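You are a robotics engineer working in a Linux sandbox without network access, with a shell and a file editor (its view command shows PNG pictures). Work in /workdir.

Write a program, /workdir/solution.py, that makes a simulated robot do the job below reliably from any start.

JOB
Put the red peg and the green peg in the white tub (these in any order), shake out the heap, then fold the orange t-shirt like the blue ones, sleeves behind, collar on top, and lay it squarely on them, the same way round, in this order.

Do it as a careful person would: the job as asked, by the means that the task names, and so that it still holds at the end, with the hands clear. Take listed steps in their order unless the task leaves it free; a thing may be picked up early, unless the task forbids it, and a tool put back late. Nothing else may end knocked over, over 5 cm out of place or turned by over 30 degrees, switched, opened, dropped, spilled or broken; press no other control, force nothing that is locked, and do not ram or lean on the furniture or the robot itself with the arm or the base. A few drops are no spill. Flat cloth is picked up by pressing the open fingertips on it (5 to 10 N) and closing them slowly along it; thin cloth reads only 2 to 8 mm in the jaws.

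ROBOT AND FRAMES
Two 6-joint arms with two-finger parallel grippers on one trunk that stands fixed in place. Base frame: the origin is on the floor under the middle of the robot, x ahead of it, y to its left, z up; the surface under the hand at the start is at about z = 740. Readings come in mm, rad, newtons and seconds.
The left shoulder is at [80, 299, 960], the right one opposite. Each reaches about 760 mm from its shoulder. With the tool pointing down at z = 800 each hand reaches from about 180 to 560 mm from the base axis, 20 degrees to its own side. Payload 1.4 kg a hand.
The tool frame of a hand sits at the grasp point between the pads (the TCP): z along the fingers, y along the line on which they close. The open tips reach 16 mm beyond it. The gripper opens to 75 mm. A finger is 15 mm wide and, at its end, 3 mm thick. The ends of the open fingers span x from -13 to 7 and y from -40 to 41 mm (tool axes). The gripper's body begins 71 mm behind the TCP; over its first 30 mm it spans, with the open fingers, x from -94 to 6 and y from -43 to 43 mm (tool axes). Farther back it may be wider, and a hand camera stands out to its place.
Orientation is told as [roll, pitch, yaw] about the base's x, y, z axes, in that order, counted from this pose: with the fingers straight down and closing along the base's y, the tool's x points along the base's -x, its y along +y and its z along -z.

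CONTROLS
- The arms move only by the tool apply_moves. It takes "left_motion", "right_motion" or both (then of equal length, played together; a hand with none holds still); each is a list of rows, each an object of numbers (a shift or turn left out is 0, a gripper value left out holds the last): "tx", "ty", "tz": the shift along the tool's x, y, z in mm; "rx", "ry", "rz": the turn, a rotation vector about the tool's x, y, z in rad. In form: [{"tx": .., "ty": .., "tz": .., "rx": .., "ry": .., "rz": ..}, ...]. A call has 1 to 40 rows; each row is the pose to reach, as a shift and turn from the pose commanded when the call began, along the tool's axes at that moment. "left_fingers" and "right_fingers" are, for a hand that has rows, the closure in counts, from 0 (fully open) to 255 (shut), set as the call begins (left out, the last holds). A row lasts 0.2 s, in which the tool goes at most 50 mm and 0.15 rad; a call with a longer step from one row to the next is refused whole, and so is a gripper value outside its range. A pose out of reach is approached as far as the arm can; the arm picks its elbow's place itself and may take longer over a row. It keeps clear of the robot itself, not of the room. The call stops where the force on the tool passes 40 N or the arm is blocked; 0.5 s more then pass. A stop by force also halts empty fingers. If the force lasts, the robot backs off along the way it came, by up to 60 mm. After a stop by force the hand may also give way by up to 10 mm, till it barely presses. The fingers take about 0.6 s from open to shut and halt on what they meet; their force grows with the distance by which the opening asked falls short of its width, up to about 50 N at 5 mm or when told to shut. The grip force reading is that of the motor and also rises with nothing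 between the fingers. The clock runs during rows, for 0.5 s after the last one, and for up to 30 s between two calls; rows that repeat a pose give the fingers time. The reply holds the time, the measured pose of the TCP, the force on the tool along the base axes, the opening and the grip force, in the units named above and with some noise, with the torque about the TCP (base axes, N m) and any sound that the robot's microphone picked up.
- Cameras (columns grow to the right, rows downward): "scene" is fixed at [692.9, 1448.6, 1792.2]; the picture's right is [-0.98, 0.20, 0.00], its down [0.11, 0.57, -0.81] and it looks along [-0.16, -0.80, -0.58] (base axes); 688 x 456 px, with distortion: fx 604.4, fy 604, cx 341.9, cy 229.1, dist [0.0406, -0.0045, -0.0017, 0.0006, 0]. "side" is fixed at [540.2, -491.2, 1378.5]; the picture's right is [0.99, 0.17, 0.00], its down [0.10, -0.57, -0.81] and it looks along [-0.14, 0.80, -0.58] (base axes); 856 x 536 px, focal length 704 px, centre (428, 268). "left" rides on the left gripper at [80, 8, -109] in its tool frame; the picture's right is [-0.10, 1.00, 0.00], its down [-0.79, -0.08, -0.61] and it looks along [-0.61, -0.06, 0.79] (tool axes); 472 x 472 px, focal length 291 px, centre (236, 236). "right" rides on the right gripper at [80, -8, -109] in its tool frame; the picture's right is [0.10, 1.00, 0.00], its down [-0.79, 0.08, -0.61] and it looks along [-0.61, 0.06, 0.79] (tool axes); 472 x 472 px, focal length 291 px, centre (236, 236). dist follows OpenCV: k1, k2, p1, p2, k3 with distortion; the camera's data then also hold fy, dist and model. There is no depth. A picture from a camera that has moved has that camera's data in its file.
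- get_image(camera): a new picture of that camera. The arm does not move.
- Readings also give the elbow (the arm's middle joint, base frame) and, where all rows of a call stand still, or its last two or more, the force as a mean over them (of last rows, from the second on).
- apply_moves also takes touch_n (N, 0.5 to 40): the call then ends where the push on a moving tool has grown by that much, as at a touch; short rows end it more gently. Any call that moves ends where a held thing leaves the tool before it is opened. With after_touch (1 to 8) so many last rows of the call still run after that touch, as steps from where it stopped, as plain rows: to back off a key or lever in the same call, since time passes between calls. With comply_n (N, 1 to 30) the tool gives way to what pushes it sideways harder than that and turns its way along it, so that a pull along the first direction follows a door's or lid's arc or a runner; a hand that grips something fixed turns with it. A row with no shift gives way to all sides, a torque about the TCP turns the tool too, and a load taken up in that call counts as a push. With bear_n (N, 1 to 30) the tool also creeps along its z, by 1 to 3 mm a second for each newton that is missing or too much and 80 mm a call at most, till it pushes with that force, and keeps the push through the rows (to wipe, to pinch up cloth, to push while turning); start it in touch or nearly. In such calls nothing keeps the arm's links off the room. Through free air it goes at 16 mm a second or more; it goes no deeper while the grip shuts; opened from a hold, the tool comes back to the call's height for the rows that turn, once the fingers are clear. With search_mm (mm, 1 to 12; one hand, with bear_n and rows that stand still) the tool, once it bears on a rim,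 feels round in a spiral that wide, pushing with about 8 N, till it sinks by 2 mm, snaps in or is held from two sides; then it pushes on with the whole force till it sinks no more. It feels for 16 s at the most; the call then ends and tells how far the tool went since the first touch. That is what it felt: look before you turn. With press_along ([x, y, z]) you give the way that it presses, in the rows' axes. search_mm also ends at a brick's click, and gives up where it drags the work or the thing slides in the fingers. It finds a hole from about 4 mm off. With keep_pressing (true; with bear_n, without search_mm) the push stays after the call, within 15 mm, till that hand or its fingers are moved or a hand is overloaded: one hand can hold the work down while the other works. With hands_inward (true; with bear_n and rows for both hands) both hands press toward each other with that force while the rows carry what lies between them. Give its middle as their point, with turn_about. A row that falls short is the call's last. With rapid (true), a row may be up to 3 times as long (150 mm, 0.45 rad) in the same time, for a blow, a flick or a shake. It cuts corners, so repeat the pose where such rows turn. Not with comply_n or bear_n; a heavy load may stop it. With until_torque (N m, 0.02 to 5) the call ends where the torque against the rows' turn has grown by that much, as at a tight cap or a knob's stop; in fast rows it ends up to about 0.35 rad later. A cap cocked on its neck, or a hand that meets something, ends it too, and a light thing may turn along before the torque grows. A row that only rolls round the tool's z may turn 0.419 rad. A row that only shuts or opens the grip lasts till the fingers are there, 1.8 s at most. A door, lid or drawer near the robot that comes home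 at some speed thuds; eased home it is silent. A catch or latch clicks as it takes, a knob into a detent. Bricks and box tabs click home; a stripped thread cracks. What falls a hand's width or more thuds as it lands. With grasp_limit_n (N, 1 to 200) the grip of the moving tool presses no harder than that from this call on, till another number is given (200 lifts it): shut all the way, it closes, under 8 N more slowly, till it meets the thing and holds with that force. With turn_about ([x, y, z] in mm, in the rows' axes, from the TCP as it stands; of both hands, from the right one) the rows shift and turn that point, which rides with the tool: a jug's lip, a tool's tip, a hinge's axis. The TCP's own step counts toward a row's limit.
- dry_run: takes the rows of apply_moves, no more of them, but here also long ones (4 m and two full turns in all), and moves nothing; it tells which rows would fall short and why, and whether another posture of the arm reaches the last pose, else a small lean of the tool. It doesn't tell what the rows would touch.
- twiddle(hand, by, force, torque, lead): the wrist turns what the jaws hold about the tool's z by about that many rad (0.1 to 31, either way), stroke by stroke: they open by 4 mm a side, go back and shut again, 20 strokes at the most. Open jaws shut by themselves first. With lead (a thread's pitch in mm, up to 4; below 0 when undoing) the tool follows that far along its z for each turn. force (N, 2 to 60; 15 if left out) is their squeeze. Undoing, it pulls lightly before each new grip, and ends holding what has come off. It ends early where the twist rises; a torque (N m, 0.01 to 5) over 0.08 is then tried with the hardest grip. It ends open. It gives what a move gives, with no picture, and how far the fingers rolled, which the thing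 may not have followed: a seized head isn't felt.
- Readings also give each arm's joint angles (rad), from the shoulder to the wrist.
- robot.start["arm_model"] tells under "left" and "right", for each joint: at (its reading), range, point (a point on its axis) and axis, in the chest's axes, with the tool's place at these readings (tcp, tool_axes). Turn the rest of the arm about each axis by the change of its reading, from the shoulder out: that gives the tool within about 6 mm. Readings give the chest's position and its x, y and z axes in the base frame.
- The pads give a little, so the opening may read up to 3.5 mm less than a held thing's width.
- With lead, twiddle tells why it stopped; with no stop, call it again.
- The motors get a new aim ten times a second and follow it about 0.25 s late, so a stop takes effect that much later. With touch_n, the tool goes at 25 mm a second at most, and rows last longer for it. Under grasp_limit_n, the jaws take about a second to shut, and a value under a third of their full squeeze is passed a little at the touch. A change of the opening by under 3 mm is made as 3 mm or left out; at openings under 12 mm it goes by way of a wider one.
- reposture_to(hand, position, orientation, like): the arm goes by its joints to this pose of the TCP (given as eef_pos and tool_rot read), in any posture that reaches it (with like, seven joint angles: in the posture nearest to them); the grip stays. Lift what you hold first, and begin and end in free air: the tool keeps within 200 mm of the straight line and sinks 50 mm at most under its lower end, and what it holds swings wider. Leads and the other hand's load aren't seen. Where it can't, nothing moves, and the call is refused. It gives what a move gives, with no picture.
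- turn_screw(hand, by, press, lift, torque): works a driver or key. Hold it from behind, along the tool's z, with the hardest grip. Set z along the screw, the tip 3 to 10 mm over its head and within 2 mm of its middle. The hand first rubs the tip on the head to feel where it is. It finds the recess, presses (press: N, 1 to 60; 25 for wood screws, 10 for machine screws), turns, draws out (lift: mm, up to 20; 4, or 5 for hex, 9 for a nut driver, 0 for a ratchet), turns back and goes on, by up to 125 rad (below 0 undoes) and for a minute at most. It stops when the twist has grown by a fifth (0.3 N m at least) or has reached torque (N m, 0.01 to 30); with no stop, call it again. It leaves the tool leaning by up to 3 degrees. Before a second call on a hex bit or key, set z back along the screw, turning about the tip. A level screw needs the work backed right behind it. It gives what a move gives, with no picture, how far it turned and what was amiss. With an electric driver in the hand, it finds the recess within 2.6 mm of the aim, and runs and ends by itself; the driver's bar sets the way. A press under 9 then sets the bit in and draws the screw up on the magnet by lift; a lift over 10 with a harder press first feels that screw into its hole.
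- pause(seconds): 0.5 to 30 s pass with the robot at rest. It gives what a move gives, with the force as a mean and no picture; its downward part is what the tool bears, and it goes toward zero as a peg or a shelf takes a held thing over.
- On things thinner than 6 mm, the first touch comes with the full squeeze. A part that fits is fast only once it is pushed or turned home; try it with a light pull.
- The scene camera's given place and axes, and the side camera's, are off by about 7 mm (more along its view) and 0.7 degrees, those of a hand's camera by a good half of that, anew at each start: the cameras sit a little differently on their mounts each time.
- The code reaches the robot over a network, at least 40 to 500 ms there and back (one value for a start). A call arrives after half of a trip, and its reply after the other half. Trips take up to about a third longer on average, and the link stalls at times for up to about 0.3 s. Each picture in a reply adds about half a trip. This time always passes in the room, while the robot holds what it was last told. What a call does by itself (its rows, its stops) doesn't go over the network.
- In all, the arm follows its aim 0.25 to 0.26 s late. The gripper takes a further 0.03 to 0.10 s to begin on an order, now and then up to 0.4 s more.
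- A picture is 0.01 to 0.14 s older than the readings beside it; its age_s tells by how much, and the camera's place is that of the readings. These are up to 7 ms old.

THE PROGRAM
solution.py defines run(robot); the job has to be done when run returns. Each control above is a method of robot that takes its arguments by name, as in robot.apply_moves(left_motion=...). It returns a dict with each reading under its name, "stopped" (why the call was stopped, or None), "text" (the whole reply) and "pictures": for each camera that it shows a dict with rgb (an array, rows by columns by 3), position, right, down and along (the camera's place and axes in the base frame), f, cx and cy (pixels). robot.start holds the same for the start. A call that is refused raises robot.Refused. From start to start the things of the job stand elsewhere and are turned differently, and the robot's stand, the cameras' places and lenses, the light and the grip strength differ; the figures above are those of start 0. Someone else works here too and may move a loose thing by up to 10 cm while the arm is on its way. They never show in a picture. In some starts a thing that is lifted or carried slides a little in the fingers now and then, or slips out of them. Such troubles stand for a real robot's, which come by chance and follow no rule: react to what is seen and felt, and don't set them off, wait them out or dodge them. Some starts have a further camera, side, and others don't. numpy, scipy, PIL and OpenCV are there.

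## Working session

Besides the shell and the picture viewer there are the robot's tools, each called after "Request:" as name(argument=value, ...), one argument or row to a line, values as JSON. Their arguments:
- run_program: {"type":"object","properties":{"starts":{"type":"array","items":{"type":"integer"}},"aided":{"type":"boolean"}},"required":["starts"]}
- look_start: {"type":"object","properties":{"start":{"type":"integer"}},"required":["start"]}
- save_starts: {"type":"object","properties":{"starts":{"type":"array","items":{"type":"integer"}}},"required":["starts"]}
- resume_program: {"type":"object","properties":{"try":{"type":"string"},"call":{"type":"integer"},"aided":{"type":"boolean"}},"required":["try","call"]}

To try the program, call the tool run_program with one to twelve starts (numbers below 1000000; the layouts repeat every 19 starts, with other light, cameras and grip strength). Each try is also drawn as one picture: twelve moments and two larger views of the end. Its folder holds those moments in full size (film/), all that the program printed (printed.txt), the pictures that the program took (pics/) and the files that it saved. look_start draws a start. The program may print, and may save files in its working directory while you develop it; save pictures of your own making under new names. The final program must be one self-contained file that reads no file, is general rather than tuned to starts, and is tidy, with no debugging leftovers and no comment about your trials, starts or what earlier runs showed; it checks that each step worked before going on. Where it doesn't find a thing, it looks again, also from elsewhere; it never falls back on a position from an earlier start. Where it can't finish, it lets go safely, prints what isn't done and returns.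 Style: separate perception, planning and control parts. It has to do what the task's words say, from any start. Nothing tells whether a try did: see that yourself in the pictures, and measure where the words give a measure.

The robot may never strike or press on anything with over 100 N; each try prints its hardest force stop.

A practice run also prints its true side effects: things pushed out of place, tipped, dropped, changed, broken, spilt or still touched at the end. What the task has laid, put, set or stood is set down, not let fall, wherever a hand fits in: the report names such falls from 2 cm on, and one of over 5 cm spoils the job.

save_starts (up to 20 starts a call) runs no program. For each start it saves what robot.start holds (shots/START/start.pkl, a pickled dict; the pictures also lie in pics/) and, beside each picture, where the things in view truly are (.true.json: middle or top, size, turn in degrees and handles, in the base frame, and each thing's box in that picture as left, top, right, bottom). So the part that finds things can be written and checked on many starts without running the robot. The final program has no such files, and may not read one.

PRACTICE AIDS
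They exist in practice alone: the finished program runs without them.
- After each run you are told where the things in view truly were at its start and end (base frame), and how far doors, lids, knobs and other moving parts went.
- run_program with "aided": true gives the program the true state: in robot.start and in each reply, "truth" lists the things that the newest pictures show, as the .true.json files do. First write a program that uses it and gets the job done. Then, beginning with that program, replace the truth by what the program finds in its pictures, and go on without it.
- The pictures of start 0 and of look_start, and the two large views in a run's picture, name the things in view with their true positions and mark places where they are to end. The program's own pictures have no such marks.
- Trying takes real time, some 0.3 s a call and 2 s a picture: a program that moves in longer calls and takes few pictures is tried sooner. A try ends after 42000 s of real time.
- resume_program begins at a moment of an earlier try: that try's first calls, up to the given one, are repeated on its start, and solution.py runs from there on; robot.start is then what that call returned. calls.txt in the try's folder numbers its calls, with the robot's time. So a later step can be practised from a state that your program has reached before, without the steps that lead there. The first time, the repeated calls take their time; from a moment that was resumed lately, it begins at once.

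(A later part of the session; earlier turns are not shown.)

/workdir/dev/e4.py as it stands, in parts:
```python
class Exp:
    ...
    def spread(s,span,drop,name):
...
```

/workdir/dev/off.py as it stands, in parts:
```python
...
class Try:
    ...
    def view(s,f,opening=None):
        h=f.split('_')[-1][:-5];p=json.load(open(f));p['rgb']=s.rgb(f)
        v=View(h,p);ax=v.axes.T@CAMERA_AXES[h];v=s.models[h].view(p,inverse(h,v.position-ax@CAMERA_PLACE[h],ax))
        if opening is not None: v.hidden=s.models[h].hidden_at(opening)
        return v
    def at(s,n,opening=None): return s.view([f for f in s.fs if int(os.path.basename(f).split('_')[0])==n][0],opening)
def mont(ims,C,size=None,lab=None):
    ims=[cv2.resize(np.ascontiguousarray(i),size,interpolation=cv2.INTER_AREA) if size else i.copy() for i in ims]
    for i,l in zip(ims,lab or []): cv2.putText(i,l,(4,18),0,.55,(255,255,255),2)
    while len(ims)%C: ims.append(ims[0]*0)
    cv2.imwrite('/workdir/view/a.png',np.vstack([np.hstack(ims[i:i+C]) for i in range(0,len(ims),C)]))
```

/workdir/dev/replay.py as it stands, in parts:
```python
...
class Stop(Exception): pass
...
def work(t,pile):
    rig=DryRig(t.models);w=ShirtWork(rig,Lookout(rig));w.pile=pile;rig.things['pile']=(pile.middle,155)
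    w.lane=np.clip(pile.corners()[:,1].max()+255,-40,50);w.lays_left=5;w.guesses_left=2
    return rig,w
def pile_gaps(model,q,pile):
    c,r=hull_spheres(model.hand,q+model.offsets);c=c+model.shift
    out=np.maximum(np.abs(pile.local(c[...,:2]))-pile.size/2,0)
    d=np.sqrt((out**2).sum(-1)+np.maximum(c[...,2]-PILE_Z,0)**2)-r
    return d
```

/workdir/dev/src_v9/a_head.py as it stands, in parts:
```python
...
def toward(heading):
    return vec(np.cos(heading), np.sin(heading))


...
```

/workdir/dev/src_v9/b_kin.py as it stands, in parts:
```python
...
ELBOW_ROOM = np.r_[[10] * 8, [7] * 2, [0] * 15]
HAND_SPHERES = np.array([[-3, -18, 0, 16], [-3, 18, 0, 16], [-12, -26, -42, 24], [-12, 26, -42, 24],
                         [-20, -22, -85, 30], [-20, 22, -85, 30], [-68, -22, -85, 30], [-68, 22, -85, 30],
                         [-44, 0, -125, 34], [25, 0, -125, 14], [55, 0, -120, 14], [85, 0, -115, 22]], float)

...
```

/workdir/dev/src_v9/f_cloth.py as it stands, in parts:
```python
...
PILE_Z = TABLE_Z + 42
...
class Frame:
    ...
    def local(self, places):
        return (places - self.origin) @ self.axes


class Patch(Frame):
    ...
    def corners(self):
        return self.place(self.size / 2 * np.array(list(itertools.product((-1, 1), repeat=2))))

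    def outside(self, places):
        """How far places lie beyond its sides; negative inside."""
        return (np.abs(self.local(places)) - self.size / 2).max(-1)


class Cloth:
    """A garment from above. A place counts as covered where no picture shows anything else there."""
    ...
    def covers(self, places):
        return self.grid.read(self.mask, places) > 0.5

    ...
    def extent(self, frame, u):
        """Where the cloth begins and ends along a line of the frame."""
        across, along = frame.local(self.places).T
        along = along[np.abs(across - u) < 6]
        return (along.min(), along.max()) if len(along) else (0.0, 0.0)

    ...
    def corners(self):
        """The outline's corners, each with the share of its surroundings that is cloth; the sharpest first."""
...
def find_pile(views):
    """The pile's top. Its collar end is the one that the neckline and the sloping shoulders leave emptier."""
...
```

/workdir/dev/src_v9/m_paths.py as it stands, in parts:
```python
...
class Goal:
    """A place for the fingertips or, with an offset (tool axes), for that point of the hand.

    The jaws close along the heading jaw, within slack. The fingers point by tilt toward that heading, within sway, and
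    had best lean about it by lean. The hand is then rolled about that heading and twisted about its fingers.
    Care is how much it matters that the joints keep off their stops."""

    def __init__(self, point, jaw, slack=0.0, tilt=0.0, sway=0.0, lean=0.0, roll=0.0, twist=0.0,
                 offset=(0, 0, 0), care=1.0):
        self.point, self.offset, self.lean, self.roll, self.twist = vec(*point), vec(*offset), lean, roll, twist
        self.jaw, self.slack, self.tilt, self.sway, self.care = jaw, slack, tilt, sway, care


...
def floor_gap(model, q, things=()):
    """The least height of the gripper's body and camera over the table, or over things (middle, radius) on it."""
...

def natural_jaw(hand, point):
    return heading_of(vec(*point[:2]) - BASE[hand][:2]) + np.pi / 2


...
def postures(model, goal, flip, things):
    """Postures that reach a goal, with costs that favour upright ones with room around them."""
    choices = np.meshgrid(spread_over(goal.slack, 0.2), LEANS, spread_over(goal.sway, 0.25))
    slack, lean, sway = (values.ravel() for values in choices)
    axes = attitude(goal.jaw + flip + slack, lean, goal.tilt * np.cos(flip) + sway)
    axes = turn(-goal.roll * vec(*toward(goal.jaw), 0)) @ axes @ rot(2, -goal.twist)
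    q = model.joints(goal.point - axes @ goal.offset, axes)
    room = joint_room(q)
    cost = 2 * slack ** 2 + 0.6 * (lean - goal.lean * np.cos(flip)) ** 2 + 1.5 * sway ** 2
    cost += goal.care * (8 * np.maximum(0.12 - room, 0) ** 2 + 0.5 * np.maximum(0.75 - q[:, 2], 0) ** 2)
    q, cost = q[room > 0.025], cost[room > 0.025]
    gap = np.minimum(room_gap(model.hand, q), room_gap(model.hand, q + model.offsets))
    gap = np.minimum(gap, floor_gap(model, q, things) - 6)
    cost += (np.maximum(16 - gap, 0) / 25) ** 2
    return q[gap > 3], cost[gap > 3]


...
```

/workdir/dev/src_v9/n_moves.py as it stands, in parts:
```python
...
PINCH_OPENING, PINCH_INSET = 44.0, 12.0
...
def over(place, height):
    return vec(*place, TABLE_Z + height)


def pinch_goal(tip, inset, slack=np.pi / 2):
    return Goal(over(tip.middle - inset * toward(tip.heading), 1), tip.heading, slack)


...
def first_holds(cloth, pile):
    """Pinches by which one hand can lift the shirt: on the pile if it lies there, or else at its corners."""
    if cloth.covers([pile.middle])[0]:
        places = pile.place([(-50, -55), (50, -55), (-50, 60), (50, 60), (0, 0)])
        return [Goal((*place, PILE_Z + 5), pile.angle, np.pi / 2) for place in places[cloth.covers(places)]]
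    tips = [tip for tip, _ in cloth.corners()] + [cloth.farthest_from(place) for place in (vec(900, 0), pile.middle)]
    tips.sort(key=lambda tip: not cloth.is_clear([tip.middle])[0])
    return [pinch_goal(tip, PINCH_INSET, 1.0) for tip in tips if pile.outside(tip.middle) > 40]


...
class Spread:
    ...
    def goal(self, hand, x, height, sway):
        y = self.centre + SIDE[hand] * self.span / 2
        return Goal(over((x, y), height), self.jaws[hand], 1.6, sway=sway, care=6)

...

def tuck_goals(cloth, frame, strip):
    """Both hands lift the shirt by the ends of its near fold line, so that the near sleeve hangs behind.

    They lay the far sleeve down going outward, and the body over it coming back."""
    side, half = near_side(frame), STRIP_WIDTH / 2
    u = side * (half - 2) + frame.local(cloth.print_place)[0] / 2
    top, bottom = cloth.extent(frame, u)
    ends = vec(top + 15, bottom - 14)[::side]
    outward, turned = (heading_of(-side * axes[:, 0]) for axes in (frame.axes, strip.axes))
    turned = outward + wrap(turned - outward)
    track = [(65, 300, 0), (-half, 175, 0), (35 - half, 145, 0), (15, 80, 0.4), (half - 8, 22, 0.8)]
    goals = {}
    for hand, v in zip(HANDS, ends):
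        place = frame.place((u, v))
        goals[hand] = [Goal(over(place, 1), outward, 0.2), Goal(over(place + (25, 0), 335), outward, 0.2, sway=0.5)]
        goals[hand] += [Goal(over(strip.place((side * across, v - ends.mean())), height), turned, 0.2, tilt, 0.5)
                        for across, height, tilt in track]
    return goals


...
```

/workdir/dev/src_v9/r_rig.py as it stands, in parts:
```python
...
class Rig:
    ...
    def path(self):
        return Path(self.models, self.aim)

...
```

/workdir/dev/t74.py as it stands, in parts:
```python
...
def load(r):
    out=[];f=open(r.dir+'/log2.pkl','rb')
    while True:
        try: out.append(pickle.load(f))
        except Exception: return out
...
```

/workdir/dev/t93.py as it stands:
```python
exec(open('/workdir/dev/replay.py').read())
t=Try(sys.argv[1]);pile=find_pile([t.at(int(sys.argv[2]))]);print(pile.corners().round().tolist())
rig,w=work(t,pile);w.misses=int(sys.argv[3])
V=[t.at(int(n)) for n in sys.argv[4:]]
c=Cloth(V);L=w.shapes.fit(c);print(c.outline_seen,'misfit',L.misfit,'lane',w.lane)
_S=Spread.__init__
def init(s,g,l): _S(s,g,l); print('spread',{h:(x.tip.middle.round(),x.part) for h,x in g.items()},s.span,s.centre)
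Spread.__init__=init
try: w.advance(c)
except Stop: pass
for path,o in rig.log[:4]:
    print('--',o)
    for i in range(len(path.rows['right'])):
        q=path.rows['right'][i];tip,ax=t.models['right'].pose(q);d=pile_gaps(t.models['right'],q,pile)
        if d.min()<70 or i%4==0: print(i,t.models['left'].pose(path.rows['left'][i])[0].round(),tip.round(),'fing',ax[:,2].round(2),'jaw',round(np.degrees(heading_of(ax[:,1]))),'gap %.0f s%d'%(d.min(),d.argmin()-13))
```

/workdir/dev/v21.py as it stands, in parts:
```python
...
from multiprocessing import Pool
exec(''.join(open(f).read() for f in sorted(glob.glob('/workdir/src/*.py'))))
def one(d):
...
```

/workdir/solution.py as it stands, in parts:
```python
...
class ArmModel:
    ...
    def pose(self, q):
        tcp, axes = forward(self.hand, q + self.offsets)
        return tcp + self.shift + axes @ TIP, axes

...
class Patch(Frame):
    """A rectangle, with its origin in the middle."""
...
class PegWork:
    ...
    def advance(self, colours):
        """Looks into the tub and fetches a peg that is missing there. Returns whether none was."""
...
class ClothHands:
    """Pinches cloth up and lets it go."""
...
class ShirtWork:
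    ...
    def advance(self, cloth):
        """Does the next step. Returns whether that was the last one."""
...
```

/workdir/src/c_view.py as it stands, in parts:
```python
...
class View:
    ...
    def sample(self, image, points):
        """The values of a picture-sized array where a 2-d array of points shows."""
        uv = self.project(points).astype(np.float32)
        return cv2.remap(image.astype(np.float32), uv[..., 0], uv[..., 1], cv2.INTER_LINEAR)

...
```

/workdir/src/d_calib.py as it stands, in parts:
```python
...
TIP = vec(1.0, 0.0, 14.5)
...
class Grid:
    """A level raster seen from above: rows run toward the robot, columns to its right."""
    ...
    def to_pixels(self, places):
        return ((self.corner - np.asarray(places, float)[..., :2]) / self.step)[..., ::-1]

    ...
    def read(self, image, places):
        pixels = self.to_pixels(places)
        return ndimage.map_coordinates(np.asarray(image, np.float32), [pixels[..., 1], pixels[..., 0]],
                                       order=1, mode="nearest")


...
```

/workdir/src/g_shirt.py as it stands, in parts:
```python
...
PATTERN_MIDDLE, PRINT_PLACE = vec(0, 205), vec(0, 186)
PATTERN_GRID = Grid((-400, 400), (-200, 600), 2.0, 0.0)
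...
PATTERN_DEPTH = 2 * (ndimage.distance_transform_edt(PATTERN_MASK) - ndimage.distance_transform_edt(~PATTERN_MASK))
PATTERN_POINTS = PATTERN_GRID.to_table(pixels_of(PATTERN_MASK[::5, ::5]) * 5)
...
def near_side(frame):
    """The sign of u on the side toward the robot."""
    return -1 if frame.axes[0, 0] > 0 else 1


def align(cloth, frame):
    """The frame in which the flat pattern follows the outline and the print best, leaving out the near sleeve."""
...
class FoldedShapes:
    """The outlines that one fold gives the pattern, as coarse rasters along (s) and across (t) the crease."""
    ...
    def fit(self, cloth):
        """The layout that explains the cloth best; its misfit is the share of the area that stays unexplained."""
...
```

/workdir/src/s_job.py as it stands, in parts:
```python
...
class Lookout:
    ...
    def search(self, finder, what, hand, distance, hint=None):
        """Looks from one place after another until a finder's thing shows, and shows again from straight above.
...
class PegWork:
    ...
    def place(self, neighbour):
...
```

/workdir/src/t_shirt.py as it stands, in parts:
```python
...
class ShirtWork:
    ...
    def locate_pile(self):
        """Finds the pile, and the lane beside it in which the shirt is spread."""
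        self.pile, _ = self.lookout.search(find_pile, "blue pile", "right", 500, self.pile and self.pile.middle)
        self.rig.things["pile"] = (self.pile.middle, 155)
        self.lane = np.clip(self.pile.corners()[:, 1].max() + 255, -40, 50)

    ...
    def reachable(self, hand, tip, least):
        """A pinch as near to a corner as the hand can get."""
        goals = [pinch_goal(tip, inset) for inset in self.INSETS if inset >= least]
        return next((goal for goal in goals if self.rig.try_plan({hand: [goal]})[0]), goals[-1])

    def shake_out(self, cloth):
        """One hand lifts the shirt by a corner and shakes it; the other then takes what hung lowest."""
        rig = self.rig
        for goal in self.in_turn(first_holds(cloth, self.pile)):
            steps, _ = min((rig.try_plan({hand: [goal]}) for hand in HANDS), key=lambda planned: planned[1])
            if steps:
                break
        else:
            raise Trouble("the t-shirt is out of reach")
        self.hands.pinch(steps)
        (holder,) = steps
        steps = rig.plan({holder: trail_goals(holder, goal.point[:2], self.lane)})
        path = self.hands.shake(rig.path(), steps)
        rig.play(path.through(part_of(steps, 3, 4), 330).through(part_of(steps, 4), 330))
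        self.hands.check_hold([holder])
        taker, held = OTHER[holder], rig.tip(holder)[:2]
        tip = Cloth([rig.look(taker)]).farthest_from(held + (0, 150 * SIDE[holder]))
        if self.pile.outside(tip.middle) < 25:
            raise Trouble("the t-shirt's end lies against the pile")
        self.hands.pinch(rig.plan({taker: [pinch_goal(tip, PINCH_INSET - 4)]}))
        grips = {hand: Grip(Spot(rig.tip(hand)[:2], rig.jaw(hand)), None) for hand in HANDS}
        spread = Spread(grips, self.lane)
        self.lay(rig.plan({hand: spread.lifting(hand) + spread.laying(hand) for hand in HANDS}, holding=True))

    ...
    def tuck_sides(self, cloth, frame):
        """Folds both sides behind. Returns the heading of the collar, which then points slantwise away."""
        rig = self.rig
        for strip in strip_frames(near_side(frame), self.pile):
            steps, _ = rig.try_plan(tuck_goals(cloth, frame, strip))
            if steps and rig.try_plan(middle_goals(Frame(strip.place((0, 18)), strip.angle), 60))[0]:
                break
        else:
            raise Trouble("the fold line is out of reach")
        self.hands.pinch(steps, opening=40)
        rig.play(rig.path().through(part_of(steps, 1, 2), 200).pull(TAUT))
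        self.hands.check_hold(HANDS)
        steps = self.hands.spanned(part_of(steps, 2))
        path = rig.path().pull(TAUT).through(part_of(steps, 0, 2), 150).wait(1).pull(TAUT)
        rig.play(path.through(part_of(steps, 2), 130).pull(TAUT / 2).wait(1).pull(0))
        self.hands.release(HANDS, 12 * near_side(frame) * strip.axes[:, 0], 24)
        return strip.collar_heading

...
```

```bash
cd /workdir && cat > dev/t95.py <<'E'
exec(open('/workdir/dev/off.py').read())
ims=[];lab=[]
for name,ns in (('053_start1020',(144,245,330,537)),('053_start1061',(61,148,250,671))):
    t=Try(name);g=Grid((280,680),(-580,-200),0.9,782.)
    p0=find_pile([t.at(ns[0])])
    for n in ns:
        v=t.at(n);im=v.sample(v.rgb,g.points)[...,::-1].astype(np.uint8).copy()
        cv2.polylines(im,[g.to_pixels(p0.corners()[[0,1,3,2]]).round().astype(np.int32)],True,(0,255,0),1)
        ims.append(im);lab.append('%s %d'%(name[-4:],n))
mont(ims,4,None,lab)
E
python3 dev/t95.py; python3 dev/t93.py 053_start1020 144 1 182 183 | grep -v fing
```

```text
[[620.0, -454.0], [404.0, -527.0], [561.0, -278.0], [345.0, -350.0]]
1.0 misfit 0.07692348203967647 lane -22.532442980985763
spread {'left': (array([610.,  52.]), array([-236.,  134.])), 'right': (array([ 530., -248.]), array([-136.,  424.]))} 275.0 -91.03244298098576
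-- {'left': 44.0, 'right': 44.0}
-- {'left': 0, 'right': 0}
-- {}
-- {}
```

View /workdir/view/a.png

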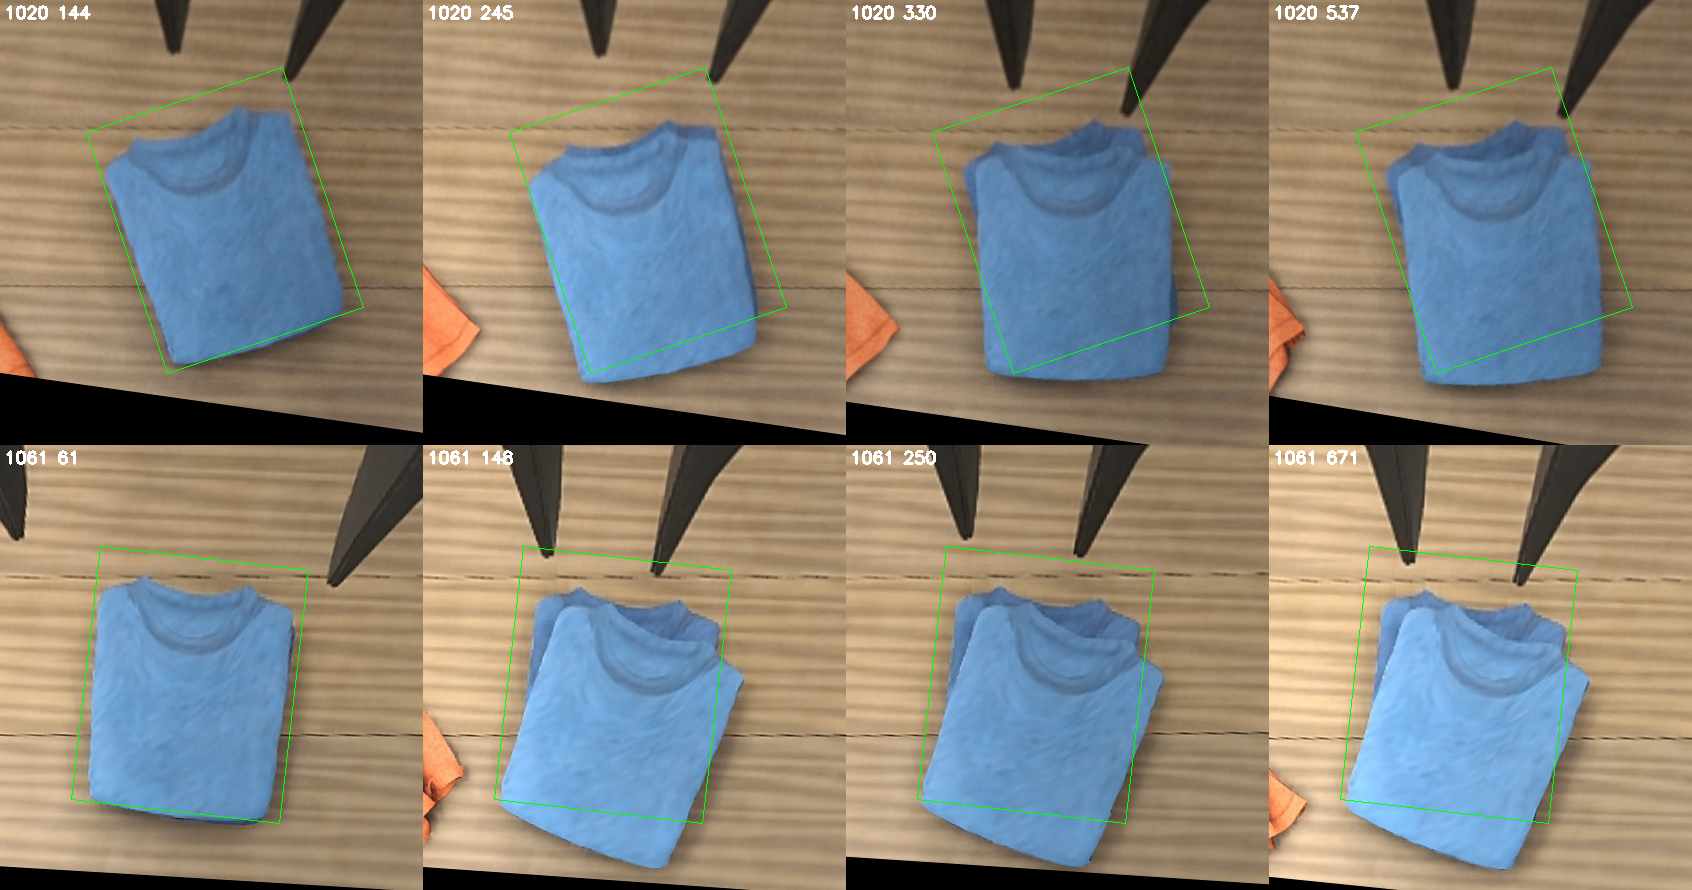

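```bash
cd /workdir && cat > dev/t96.py <<'E'
# all surveys of a try, with the reason why it did not count as open
exec(open('/workdir/dev/off.py').read())
t=Try(sys.argv[1]);shapes=FoldedShapes()
print({h:(m.offsets.round(3),m.shift.round(1),m.camera_place.round(1),round(m.gain,2),m.cast.round(3)) for h,m in t.models.items()})
num=lambda f:int(os.path.basename(f).split('_')[0])
ims=[];lab=[]
g=Grid((200,760),(-340,340),3.4,745.)
for a,b in zip(t.fs[16:],t.fs[17:]):
    if 'left' in os.path.basename(a) and 'right' in os.path.basename(b) and num(b)==num(a)+1:
        V=[t.view(a,75),t.view(b,75)]
        try: c=Cloth(V)
        except Trouble: continue
        L=shapes.fit(c);why=''
        if c.print_place is not None and L.misfit<=0.3:
            frame=align(c,L);body = PATTERN_POINTS[np.abs(PATTERN_POINTS[:, 0]) < 125]
            top, bottom = c.extent(frame, 85 * near_side(frame))
            stray = PATTERN_GRID.read(PATTERN_DEPTH, frame.local(c.places)) < -20
            marks = [(-85, 44), (-50, 28), (0, 40), (50, 28), (85, 44), (132 * near_side(frame), bottom - 24)]
            ch = (abs(frame.axes[0, 0]) > 0.7, c.covers(frame.place(body)).mean() > 0.88, stray.mean() < 0.04,
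              np.linalg.norm((frame.local(c.print_place) - PRINT_PLACE) / (28, 55)) < 1, 365 < bottom - top < 425,c.covers(frame.place(marks)).all())
            why=''.join(k for k,x in zip('absplm',ch) if not x) or 'OK'
        im=V[0].sample(V[0].rgb*V[0].gain,g.points);m=(V[0].sample(V[0].hidden,g.points)>.1);im[m]=V[1].sample(V[1].rgb*V[1].gain,g.points)[m]
        ims.append(np.clip(im,0,255)[...,::-1].astype(np.uint8));lab.append('%d %.2f %s'%(num(a),L.misfit,why))
mont(ims,9,None,lab)
E
python3 dev/t96.py 053_start1001
```

```text
{'left': (array([ 0.002,  0.004, -0.   , -0.01 ,  0.022, -0.008]), array([-2. , -1. ,  0.9]), array([  82.5,    5.5, -106.4]), 1.0, array([ 0.009, -0.032])), 'right': (array([-0.   ,  0.002, -0.001,  0.105, -0.01 ,  0.012]), array([24.2,  0.3, -6.2]), array([  78.9,   -8.8, -100.3]), np.float64(1.08), array([0.118, 0.068]))}
```

View /workdir/view/a.png

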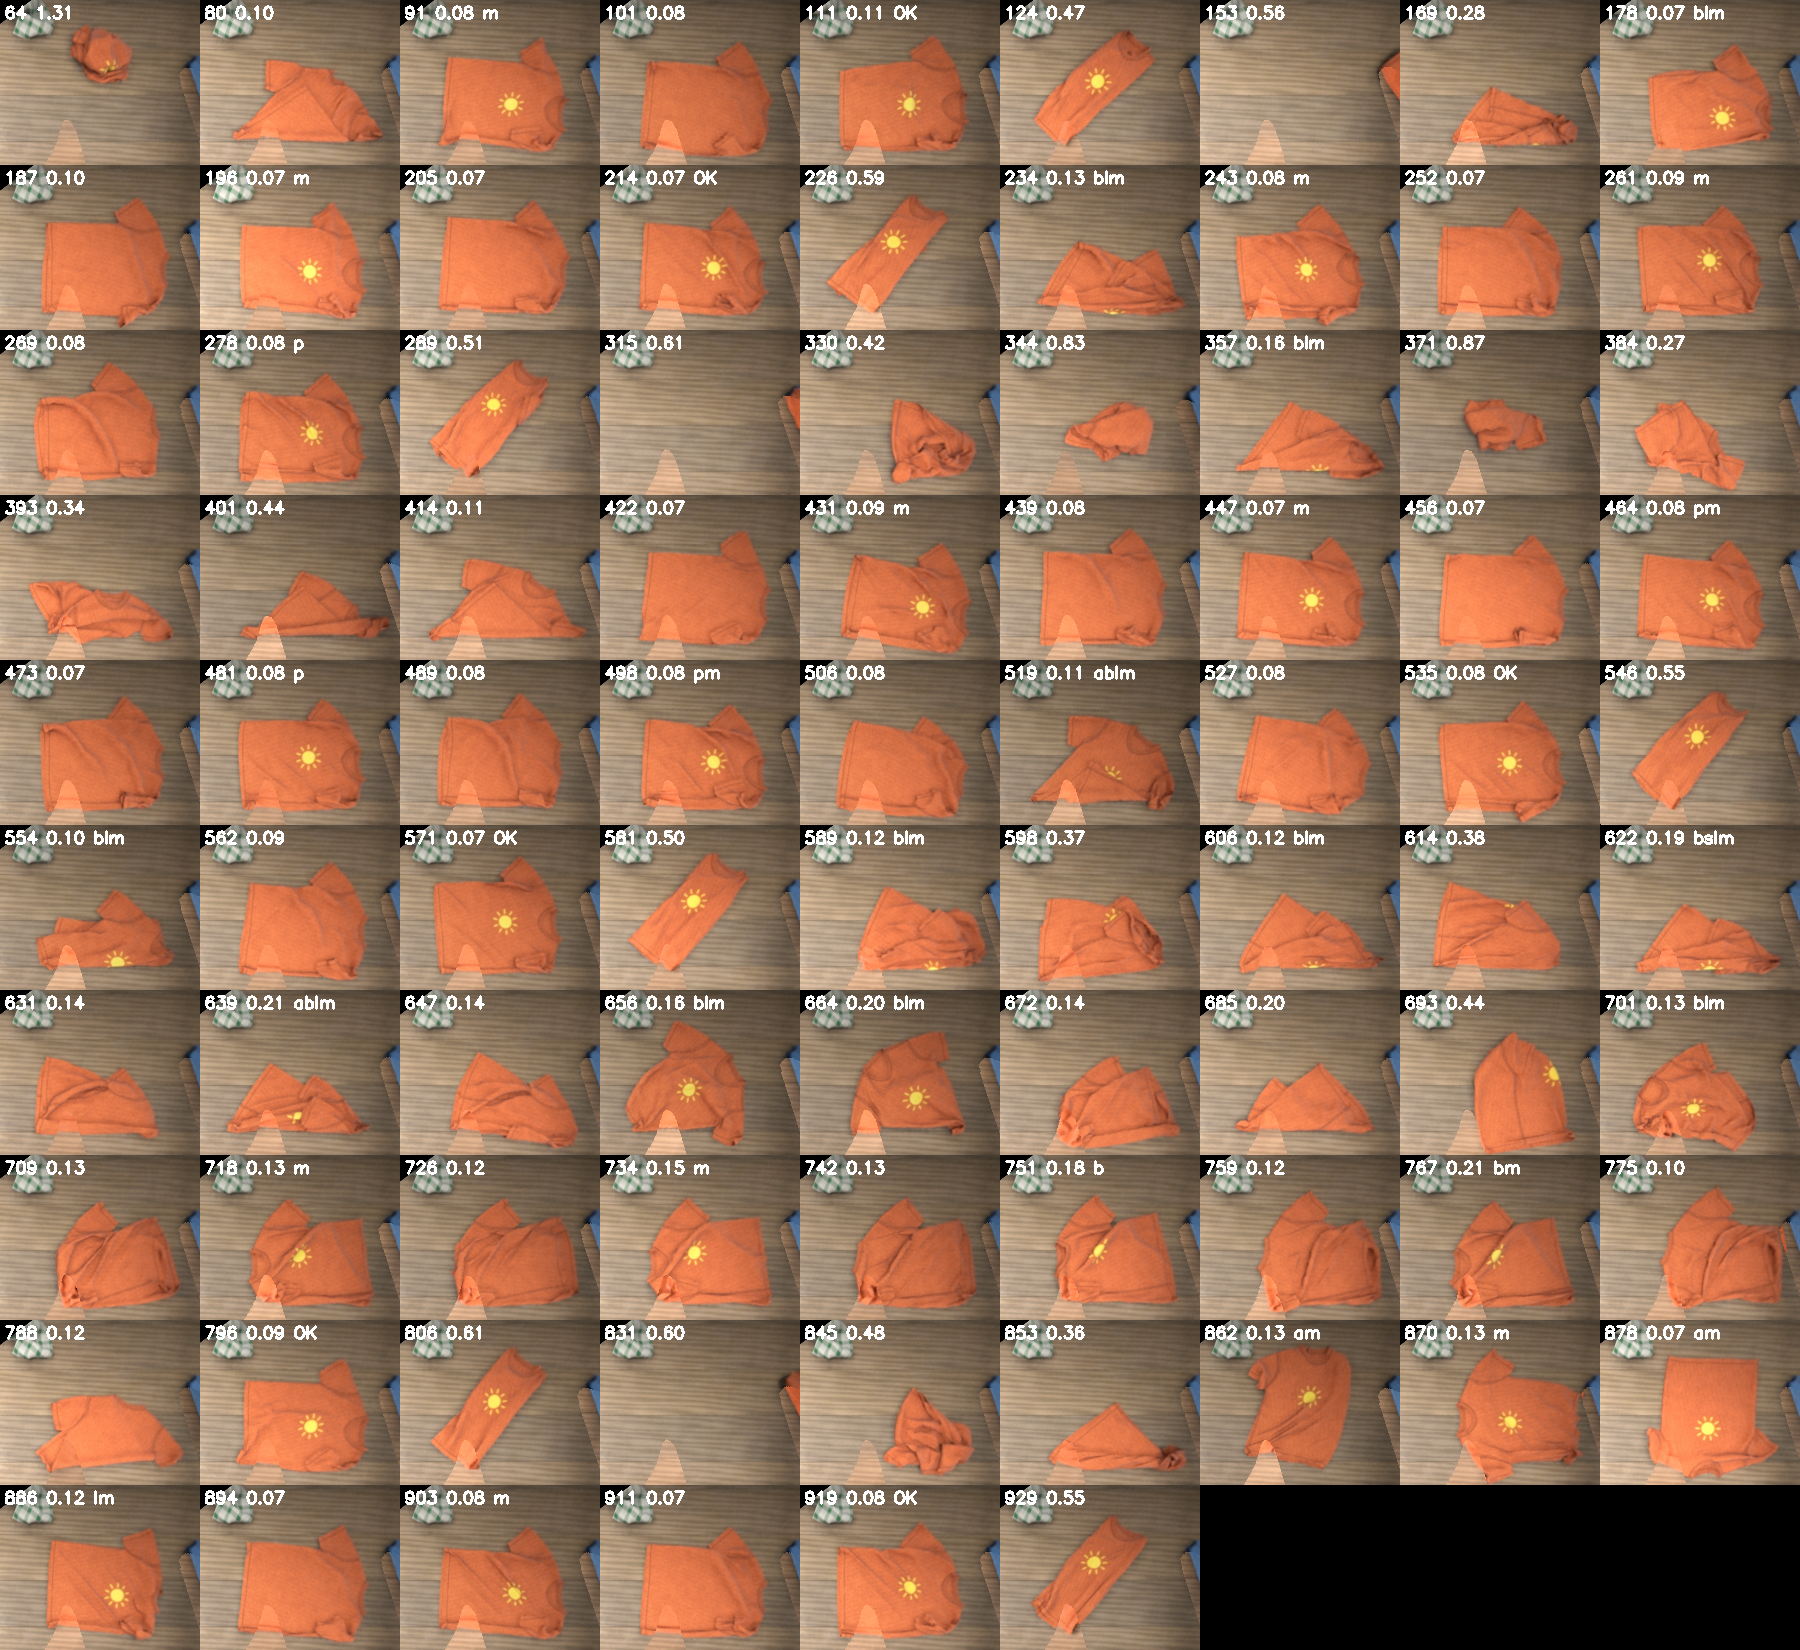

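```bash
cd /workdir && cat > dev/t97.py <<'E'
# all surveys of kept runs: store cloth for replanning, and the distance to the pile
exec(open('/workdir/dev/off.py').read())
num=lambda f:int(os.path.basename(f).split('_')[0])
def one(name):
    t=Try(name);pile=None;out=[]
    for a,b in zip(t.fs[16:],t.fs[17:]):
        if pile is None and 'right' in os.path.basename(a): pile=find_pile([t.view(a)])
        if pile and 'left' in os.path.basename(a) and 'right' in os.path.basename(b) and num(b)==num(a)+1:
            V=[t.view(a,75),t.view(b,75)]
            try: c=Cloth(V)
            except Trouble: continue
            d=pile.outside(c.outline)
            out.append((name,num(a),c.area,c.outline_seen,d.min(),c.outline[d.argmin()],pile.middle,pile.angle,pile.size))
    return out
if __name__=='__main__':
    names=[os.path.basename(d) for a in sys.argv[1:] for d in sorted(glob.glob('/workdir/keep/%s_start*'%a))]
    R=[r for o in Pool(2).imap(one,names) for r in o];pickle.dump(R,open('/workdir/dev/surveys.pkl','wb'))
    R=[r for r in R if r[3]>0.8 and r[4]>-60]
    d=np.array([r[4] for r in R]);print(len(d),np.histogram(d,[-60,-20,-10,0,10,20,30,40,50,70,100,500]))
    for r in R:
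        if r[4]<8: print(r[0],r[1],int(r[2]/100),'%.0f'%r[4],r[5].round())
E
time python3 dev/t97.py 041 042 043 044 053
```

```text
1123 (array([ 12,   4,   7,  13,  36,  60,  99,  93, 226, 260, 313]), array([-60, -20, -10,   0,  10,  20,  30,  40,  50,  70, 100, 500]))
041_start134 248 1281 5 [ 428. -256.]
041_start134 403 756 -13 [ 436. -282.]
041_start134 410 756 -14 [ 438. -280.]
041_start135 106 1178 -8 [ 498. -276.]
041_start138 229 527 -41 [ 522. -302.]
041_start140 92 941 -9 [ 418. -252.]
041_start143 179 555 -29 [ 534. -318.]
041_start148 146 566 -18 [ 572. -278.]
041_start148 172 872 5 [ 372. -196.]
041_start148 235 548 -25 [ 352. -368.]
042_start142 174 574 -29 [ 556. -282.]
042_start150 157 455 -55 [ 402. -412.]
043_start167 106 749 1 [ 376. -200.]
043_start167 134 486 -42 [ 406. -252.]
043_start167 150 746 0 [ 380. -200.]
043_start172 197 1142 1 [ 432. -260.]
043_start172 224 1258 7 [ 428. -252.]
043_start174 375 1366 -6 [ 562. -294.]
043_start176 236 1167 5 [ 516. -250.]
043_start176 280 1117 -2 [ 506. -264.]
043_start176 334 543 -51 [ 414. -382.]
043_start176 434 575 -39 [ 524. -298.]
043_start176 515 598 -32 [ 396. -390.]
044_start178 91 1063 -9 [ 412. -250.]
044_start178 182 746 1 [ 404. -238.]
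044_start180 177 480 -20 [ 564. -272.]
044_start180 287 432 -32 [ 494. -290.]
053_start1020 191 1353 -1 [ 542. -286.]
053_start1031 92 1228 -7 [ 520. -264.]
053_start1050 210 536 -47 [ 520. -312.]
053_start1061 176 494 -56 [ 402. -402.]
053_start1061 291 754 5 [ 446. -268.]
053_start1061 334 1248 2 [ 414. -268.]
real	1m18.418s
user	2m17.519s
sys	0m5.087s
```

```bash
cd /workdir && cp solution.py dev/solution_053.py && cp -r src dev/src_v10 && cat > dev/t98.py <<'E'
# replans the first pinch of each survey near the pile; gap of the fingers to the pile
exec(open('/workdir/dev/replay.py').read())
import time
R=[r for r in pickle.load(open('/workdir/dev/surveys.pkl','rb')) if r[3]>0.8 and -15<r[4]<45]
shapes=FoldedShapes()
class FoldedShapes:
    def __new__(c): return shapes
def pinch(s,steps,*a,**k):
    s.got=steps;raise Stop()
ClothHands.pinch=pinch
def one(r):
    t=Try(r[0]);pile=Patch(*r[6:9]);rig,w=work(t,pile);c=Cloth([t.at(r[1],75),t.at(r[1]+1,75)])
    kind=[]
    for n in ('tuck_sides','lay_again','shake_out'):
        def f(*a,n=n): kind.append(n[0]);return getattr(ShirtWork,n)(w,*a)
        setattr(w,n,f)
    t0=time.time()
    try: w.advance(c)
    except Stop: pass
    except Trouble as e: return (r[0],r[1],''.join(kind),99,str(e),None,0)
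    g=[(pile_gaps(t.models[h],q[0],pile).min(),h,t.models[h].pose(q[0])) for h,q in w.hands.got.items()];g=min(g,key=lambda e:e[0])
    return (r[0],r[1],''.join(kind),g[0],g[2][0][:2].round(),g[2][1],time.time()-t0)
if __name__=='__main__':
    O=Pool(2).map(one,R);pickle.dump(O,open('/tmp/gaps_%s.pkl'%sys.argv[1],'wb'))
    print(len(O),np.histogram([o[3] for o in O],[-50,-10,-5,0,3,6,10,16,30,98,500]))
    for o in sorted(O,key=lambda o:o[3]):
        if o[3]<6 or o[5] is None: print(*o[:3],'%.0f'%o[3],o[4])
E
time python3 dev/t98.py old
```

```text
256 (array([  2,   6,  11,   5,   8,   9,  10,  37, 114,  54]), array([-50, -10,  -5,   0,   3,   6,  10,  16,  30,  98, 500]))
053_start1061 110 l -10 [ 334. -246.]
053_start1001 775 l -10 [ 507. -257.]
053_start1020 174 l -8 [ 525. -238.]
041_start136 172 l -8 [ 544. -249.]
043_start173 352 l -7 [ 481. -236.]
053_start1020 520 l -7 [ 538. -250.]
053_start1020 191 l -6 [ 540. -251.]
043_start176 236 l -6 [ 506. -219.]
041_start138 154 l -5 [ 470. -239.]
042_start139 172 l -3 [ 512. -215.]
053_start1061 291 l -3 [ 468. -243.]
053_start1020 730 l -2 [ 517. -251.]
043_start174 276 l -2 [ 530. -254.]
053_start1020 227 l -1 [ 542. -231.]
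053_start1082 331 l -1 [ 349. -209.]
043_start176 289 l -1 [ 578. -209.]
042_start163 512 l -1 [ 547. -263.]
044_start178 91 l -1 [ 493. -220.]
041_start135 106 l -0 [ 553. -238.]
044_start177 262 l 1 [ 494. -232.]
042_start163 304 l 1 [ 562. -257.]
053_start1020 287 l 2 [ 330. -299.]
044_start180 128 l 3 [ 537. -200.]
043_start174 375 l 3 [ 562. -254.]
053_start1020 313 l 3 [ 511. -244.]
043_start169 152 l 3 [ 480. -245.]
044_start177 197 l 4 [ 434. -232.]
042_start164 174 l 4 [ 528. -268.]
053_start1055 118 l 4 [ 376. -226.]
043_start170 107 l 5 [ 352. -204.]
041_start143 230 l 5 [ 381. -226.]
044_start180 220 l 5 [ 293. -250.]
real	1m2.557s
user	1m56.731s
sys	0m1.124s
```

```bash
cd /workdir && cat dev/ed.py; python3 - <<'E'
def sub(f,a,b,n=1):
    s=open('/workdir/src/'+f).read();assert s.count(a)==n,(f,a,s.count(a));open('/workdir/src/'+f,'w').write(s.replace(a,b))
sub('m_paths.py','''    Care is how much it matters that the joints keep off their stops."""''','''    Care is how much it matters that the joints keep off their stops. Beside is a pile that the fingers keep off."""''')
sub('m_paths.py','offset=(0, 0, 0), care=1.0):','offset=(0, 0, 0), care=1.0, beside=None):')
sub('m_paths.py','self.jaw, self.slack, self.tilt, self.sway, self.care = jaw, slack, tilt, sway, care','self.jaw, self.slack, self.tilt, self.sway, self.care, self.beside = jaw, slack, tilt, sway, care, beside')
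sub('m_paths.py','''def natural_jaw(''','''def finger_gap(model, q, pile):
    """The least distance from the fingers, as they open for a pinch, to the pile."""
    tip, axes = model.pose(q)
    centres = tip[..., None, :] + (FINGER_SPHERES[:, :3] - TIP) @ np.swapaxes(axes, -1, -2)
    aside, above = np.maximum([pile.outside(centres[..., :2]), centres[..., 2] - PILE_Z], 0)
    return (np.hypot(aside, above) - FINGER_SPHERES[:, 3]).min(-1)


def natural_jaw(''')
sub('m_paths.py','''    gap = np.minimum(gap, floor_gap(model, q, things) - 6)
''','''    gap = np.minimum(gap, floor_gap(model, q, things) - 6)
    if goal.beside:
        gap = np.minimum(gap, finger_gap(model, q, goal.beside))
''')
sub('b_kin.py','''HAND_SPHERES = np.array([[-3, -18, 0, 16], [-3, 18, 0, 16], [-12, -26, -42, 24], [-12, 26, -42, 24],
                         [-20, -22, -85, 30], [-20, 22, -85, 30], [-68, -22, -85, 30], [-68, 22, -85, 30],
''','''FINGER_SPHERES = np.array([[-3, -18, 0, 16], [-3, 18, 0, 16], [-12, -26, -42, 24], [-12, 26, -42, 24]], float)
HAND_SPHERES = np.array([*FINGER_SPHERES,
                         [-20, -22, -85, 30], [-20, 22, -85, 30], [-68, -22, -85, 30], [-68, 22, -85, 30],
''')
sub('n_moves.py','''def pinch_goal(tip, inset, slack=np.pi / 2):
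    return Goal(over(tip.middle - inset * toward(tip.heading), 1), tip.heading, slack)''','''def pinch_goal(tip, inset, pile, slack=np.pi / 2):
    return Goal(over(tip.middle - inset * toward(tip.heading), 1), tip.heading, slack, beside=pile)''')
sub('n_moves.py','pinch_goal(tip, PINCH_INSET, 1.0)','pinch_goal(tip, PINCH_INSET, pile, 1.0)')
sub('n_moves.py','def tuck_goals(cloth, frame, strip):','def tuck_goals(cloth, frame, strip, pile):')
sub('n_moves.py','''        goals[hand] = [Goal(over(place, 1), outward, 0.2), Goal(over(place + (25, 0), 335), outward, 0.2, sway=0.5)]
''','''        goals[hand] = [Goal(over(place, 1), outward, 0.2, beside=pile),
                       Goal(over(place + (25, 0), 335), outward, 0.2, sway=0.5)]
''')
sub('t_shirt.py','pinch_goal(tip, inset) for','pinch_goal(tip, inset, self.pile) for')
sub('t_shirt.py','pinch_goal(tip, PINCH_INSET - 4)','pinch_goal(tip, PINCH_INSET - 4, self.pile)')
sub('t_shirt.py','tuck_goals(cloth, frame, strip)','tuck_goals(cloth, frame, strip, self.pile)')
sub('t_shirt.py','''        """Finds the pile, and the lane beside it in which the shirt is spread."""
        self.pile, _ = self.lookout.search(find_pile, "blue pile", "right", 500, self.pile and self.pile.middle)
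''','''        """Finds the pile, and the lane beside it in which the shirt is spread. Its size stays as first seen."""
        found, _ = self.lookout.search(find_pile, "blue pile", "right", 500, self.pile and self.pile.middle)
        self.pile = Patch(found.middle, found.angle, (self.pile or found).size)
''')
E
time python3 dev/t98.py new; python3 - <<'E'
import pickle,numpy as np
A,B=(pickle.load(open('/tmp/gaps_%s.pkl'%k,'rb')) for k in ('old','new'))
for a,b in zip(A,B):
    if b[5] is None or a[5] is None: print(a[:5],b[:5]);continue
    if np.abs(a[4]-b[4]).max()>0 or np.abs(a[5]-b[5]).max()>1e-3:
        print(a[0],a[1],a[2],b[2],'gap %.0f -> %.0f'%(a[3],b[3]),a[4],b[4]-a[4],'lean %.0f -> %.0f'%(np.degrees(np.arccos(-a[5][2,2])),np.degrees(np.arccos(-b[5][2,2]))),'jaw %.0f'%((np.degrees(np.arctan2(b[5][1,1],b[5][0,1])-np.arctan2(a[5][1,1],a[5][0,1]))+90)%180-90),'t %.1f'%b[6])
E
```

```text
def sub(f,*pairs):
    p='/workdir/'+f;s=open(p).read()
    for a,b in zip(pairs[::2],pairs[1::2]):
        assert s.count(a)==1,(f,s.count(a),a)
        s=s.replace(a,b)
    open(p,'w').write(s)
def between(f,a,b,new):
    p='/workdir/'+f;s=open(p).read();i=s.index(a);j=s.index(b,i+1) if b else len(s)
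    open(p,'w').write(s[:i]+new+s[j:])
256 (array([  0,   0,   0,   0,   5,   9,  27,  46, 115,  54]), array([-50, -10,  -5,   0,   3,   6,  10,  16,  30,  98, 500]))
043_start174 276 l 4 [ 530. -254.]
041_start138 154 l 4 [ 470. -239.]
044_start177 197 l 4 [ 434. -232.]
041_start143 230 l 5 [ 381. -226.]
053_start1061 110 l 5 [ 334. -246.]
041_start135 106 l l gap -0 -> 13 [ 553. -238.] [0. 0.] lean 0 -> 15 jaw 0 t 0.3
041_start136 172 l l gap -8 -> 12 [ 544. -249.] [0. 0.] lean 8 -> 15 jaw 11 t 0.4
041_start138 154 l l gap -5 -> 4 [ 470. -239.] [0. 0.] lean 0 -> 37 jaw -11 t 0.5
041_start138 242 l l gap 7 -> 12 [ 400. -261.] [0. 0.] lean 0 -> 8 jaw -0 t 0.5
041_start143 230 l l gap 5 -> 5 [ 381. -226.] [0. 0.] lean 0 -> 7 jaw 0 t 0.4
042_start139 162 l l gap 10 -> 11 [ 457. -227.] [0. 0.] lean 0 -> 8 jaw 0 t 0.5
042_start139 172 l l gap -3 -> 20 [ 512. -215.] [0. 0.] lean 15 -> 7 jaw 11 t 0.4
042_start163 304 l l gap 1 -> 15 [ 562. -257.] [0. 0.] lean 8 -> 8 jaw 0 t 0.3
042_start163 512 l l gap -1 -> 12 [ 547. -263.] [0. 0.] lean 8 -> 0 jaw -23 t 0.4
042_start164 174 l l gap 4 -> 11 [ 528. -268.] [0. 0.] lean 0 -> 8 jaw -0 t 0.3
043_start167 93 t t gap 19 -> 22 [ 335. -178.] [0. 0.] lean 0 -> 7 jaw 0 t 0.3
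043_start169 152 l l gap 3 -> 17 [ 480. -245.] [0. 0.] lean 0 -> 15 jaw 0 t 0.4
043_start170 107 l l gap 5 -> 12 [ 352. -204.] [0. 0.] lean 0 -> 8 jaw 0 t 0.4
043_start173 352 l l gap -7 -> 10 [ 481. -236.] [0. 0.] lean 0 -> 23 jaw 11 t 0.4
043_start174 218 l l gap 15 -> 23 [ 561. -222.] [0. 0.] lean 7 -> 0 jaw 0 t 0.4
043_start174 236 l l gap 24 -> 32 [ 568. -228.] [0. 0.] lean 0 -> 7 jaw 0 t 0.4
043_start174 276 l l gap -2 -> 4 [ 530. -254.] [0. 0.] lean 0 -> 8 jaw 0 t 0.4
043_start174 375 l l gap 3 -> 14 [ 562. -254.] [0. 0.] lean 0 -> 15 jaw -0 t 0.4
043_start176 236 l l gap -6 -> 13 [ 506. -219.] [0. 0.] lean 0 -> 23 jaw 11 t 0.4
043_start176 280 l l gap 8 -> 22 [ 514. -198.] [0. 0.] lean 0 -> 15 jaw -0 t 0.4
043_start176 289 l l gap -1 -> 17 [ 578. -209.] [0. 0.] lean 15 -> 8 jaw 11 t 0.4
044_start177 197 l l gap 4 -> 4 [ 434. -232.] [0. 0.] lean 0 -> 8 jaw 0 t 0.4
044_start177 262 l l gap 1 -> 13 [ 494. -232.] [0. 0.] lean 0 -> 15 jaw 0 t 0.4
044_start177 436 l l gap 8 -> 14 [ 568. -226.] [0. 0.] lean 0 -> 8 jaw 0 t 0.4
044_start177 445 l l gap 12 -> 19 [ 553. -210.] [0. 0.] lean 0 -> 7 jaw 0 t 0.4
044_start178 91 l l gap -1 -> 14 [ 493. -220.] [0. 0.] lean 7 -> 7 jaw 11 t 0.3
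044_start180 128 l l gap 3 -> 9 [ 537. -200.] [0. 0.] lean 8 -> 0 jaw 0 t 0.4
044_start180 220 l l gap 5 -> 12 [ 293. -250.] [0. 0.] lean 23 -> 15 jaw 11 t 0.5
044_start188 83 l l gap 10 -> 17 [ 487. -230.] [0. 0.] lean 0 -> 7 jaw 0 t 0.5
053_start1001 775 l l gap -10 -> 11 [ 507. -257.] [0. 0.] lean 8 -> 23 jaw 11 t 0.4
053_start1020 165 l l gap 11 -> 20 [ 543. -235.] [0. 0.] lean 0 -> 7 jaw 11 t 0.4
053_start1020 174 l l gap -8 -> 10 [ 525. -238.] [0. 0.] lean 15 -> 8 jaw 11 t 0.4
053_start1020 182 l l gap 10 -> 12 [ 522. -239.] [0. 0.] lean 0 -> 8 jaw 0 t 0.4
053_start1020 191 l l gap -6 -> 12 [ 540. -251.] [0. 0.] lean 0 -> 22 jaw 11 t 0.4
053_start1020 227 l l gap -1 -> 16 [ 542. -231.] [0. 0.] lean 8 -> 8 jaw 11 t 0.4
053_start1020 287 l l gap 2 -> 13 [ 330. -299.] [0. 0.] lean 7 -> 0 jaw -11 t 0.4
053_start1020 313 l l gap 3 -> 9 [ 511. -244.] [0. 0.] lean 0 -> 8 jaw -0 t 0.5
053_start1020 520 l l gap -7 -> 12 [ 538. -250.] [0. 0.] lean 0 -> 23 jaw 11 t 0.4
053_start1020 730 l l gap -2 -> 8 [ 517. -251.] [0. 0.] lean 0 -> 15 jaw 22 t 0.5
053_start1050 98 l l gap 14 -> 22 [ 573. -207.] [0. 0.] lean 0 -> 8 jaw 0 t 0.3
053_start1055 118 l l gap 4 -> 8 [ 376. -226.] [0. 0.] lean 0 -> 7 jaw 11 t 0.3
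053_start1061 110 l l gap -10 -> 5 [ 334. -246.] [0. 0.] lean 7 -> 0 jaw -34 t 0.4
053_start1061 192 l l gap 9 -> 16 [ 469. -220.] [0. 0.] lean 8 -> 0 jaw 0 t 0.5
053_start1061 291 l l gap -3 -> 15 [ 468. -243.] [0. 0.] lean 0 -> 23 jaw 0 t 0.5
053_start1082 331 l l gap -1 -> 6 [ 349. -209.] [0. 0.] lean 0 -> 7 jaw -11 t 0.5
real	1m4.982s
user	2m0.867s
sys	0m0.913s
```

```bash
cd /workdir && cat > dev/t99.py <<'E'
# per layout: the union of all laid shirts over a picture of the table
exec(open('/workdir/dev/off.py').read())
R=[r for r in pickle.load(open('/workdir/dev/surveys.pkl','rb')) if r[3]>0.8 and -15<r[4]]
def one(k):
    rs=[r for r in R if int(r[0].split('start')[1])%19==k];g=Grid((180,860),(-560,540),3.0,745.)
    T={n:Try(n) for n in set(r[0] for r in rs)};im=None
    for r in rs:
        t=T[r[0]];V=[t.at(r[1],75),t.at(r[1]+1,75)];c=Cloth(V)
        if im is None:
            acc=np.zeros((*g.shape,3));w=np.zeros(g.shape)
            for v in [t.view(f,75) for f in t.fs[:16]]:
                m=v.sample(~v.hidden,g.points)>.99;acc+=v.sample(v.rgb*v.gain,g.points)*m[...,None];w+=m
            im=np.clip(acc/np.maximum(w,1)[...,None],0,255)[...,::-1].astype(np.uint8).copy()
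        cv2.polylines(im,[g.to_pixels(c.outline).round().astype(np.int32)],True,(0,0,120) if c.area>9e4 else (120,0,0),1)
    pile=Patch(*rs[0][6:9])
    return im,'%d lane %.0f'%(k,np.clip(pile.corners()[:,1].max()+255,-40,50))
if __name__=='__main__':
    O=Pool(2).map(one,range(19));mont([o[0] for o in O],4,None,[o[1] for o in O])
E
time python3 dev/t99.py
```

```text
real	1m16.938s
user	2m9.694s
sys	0m6.768s
```

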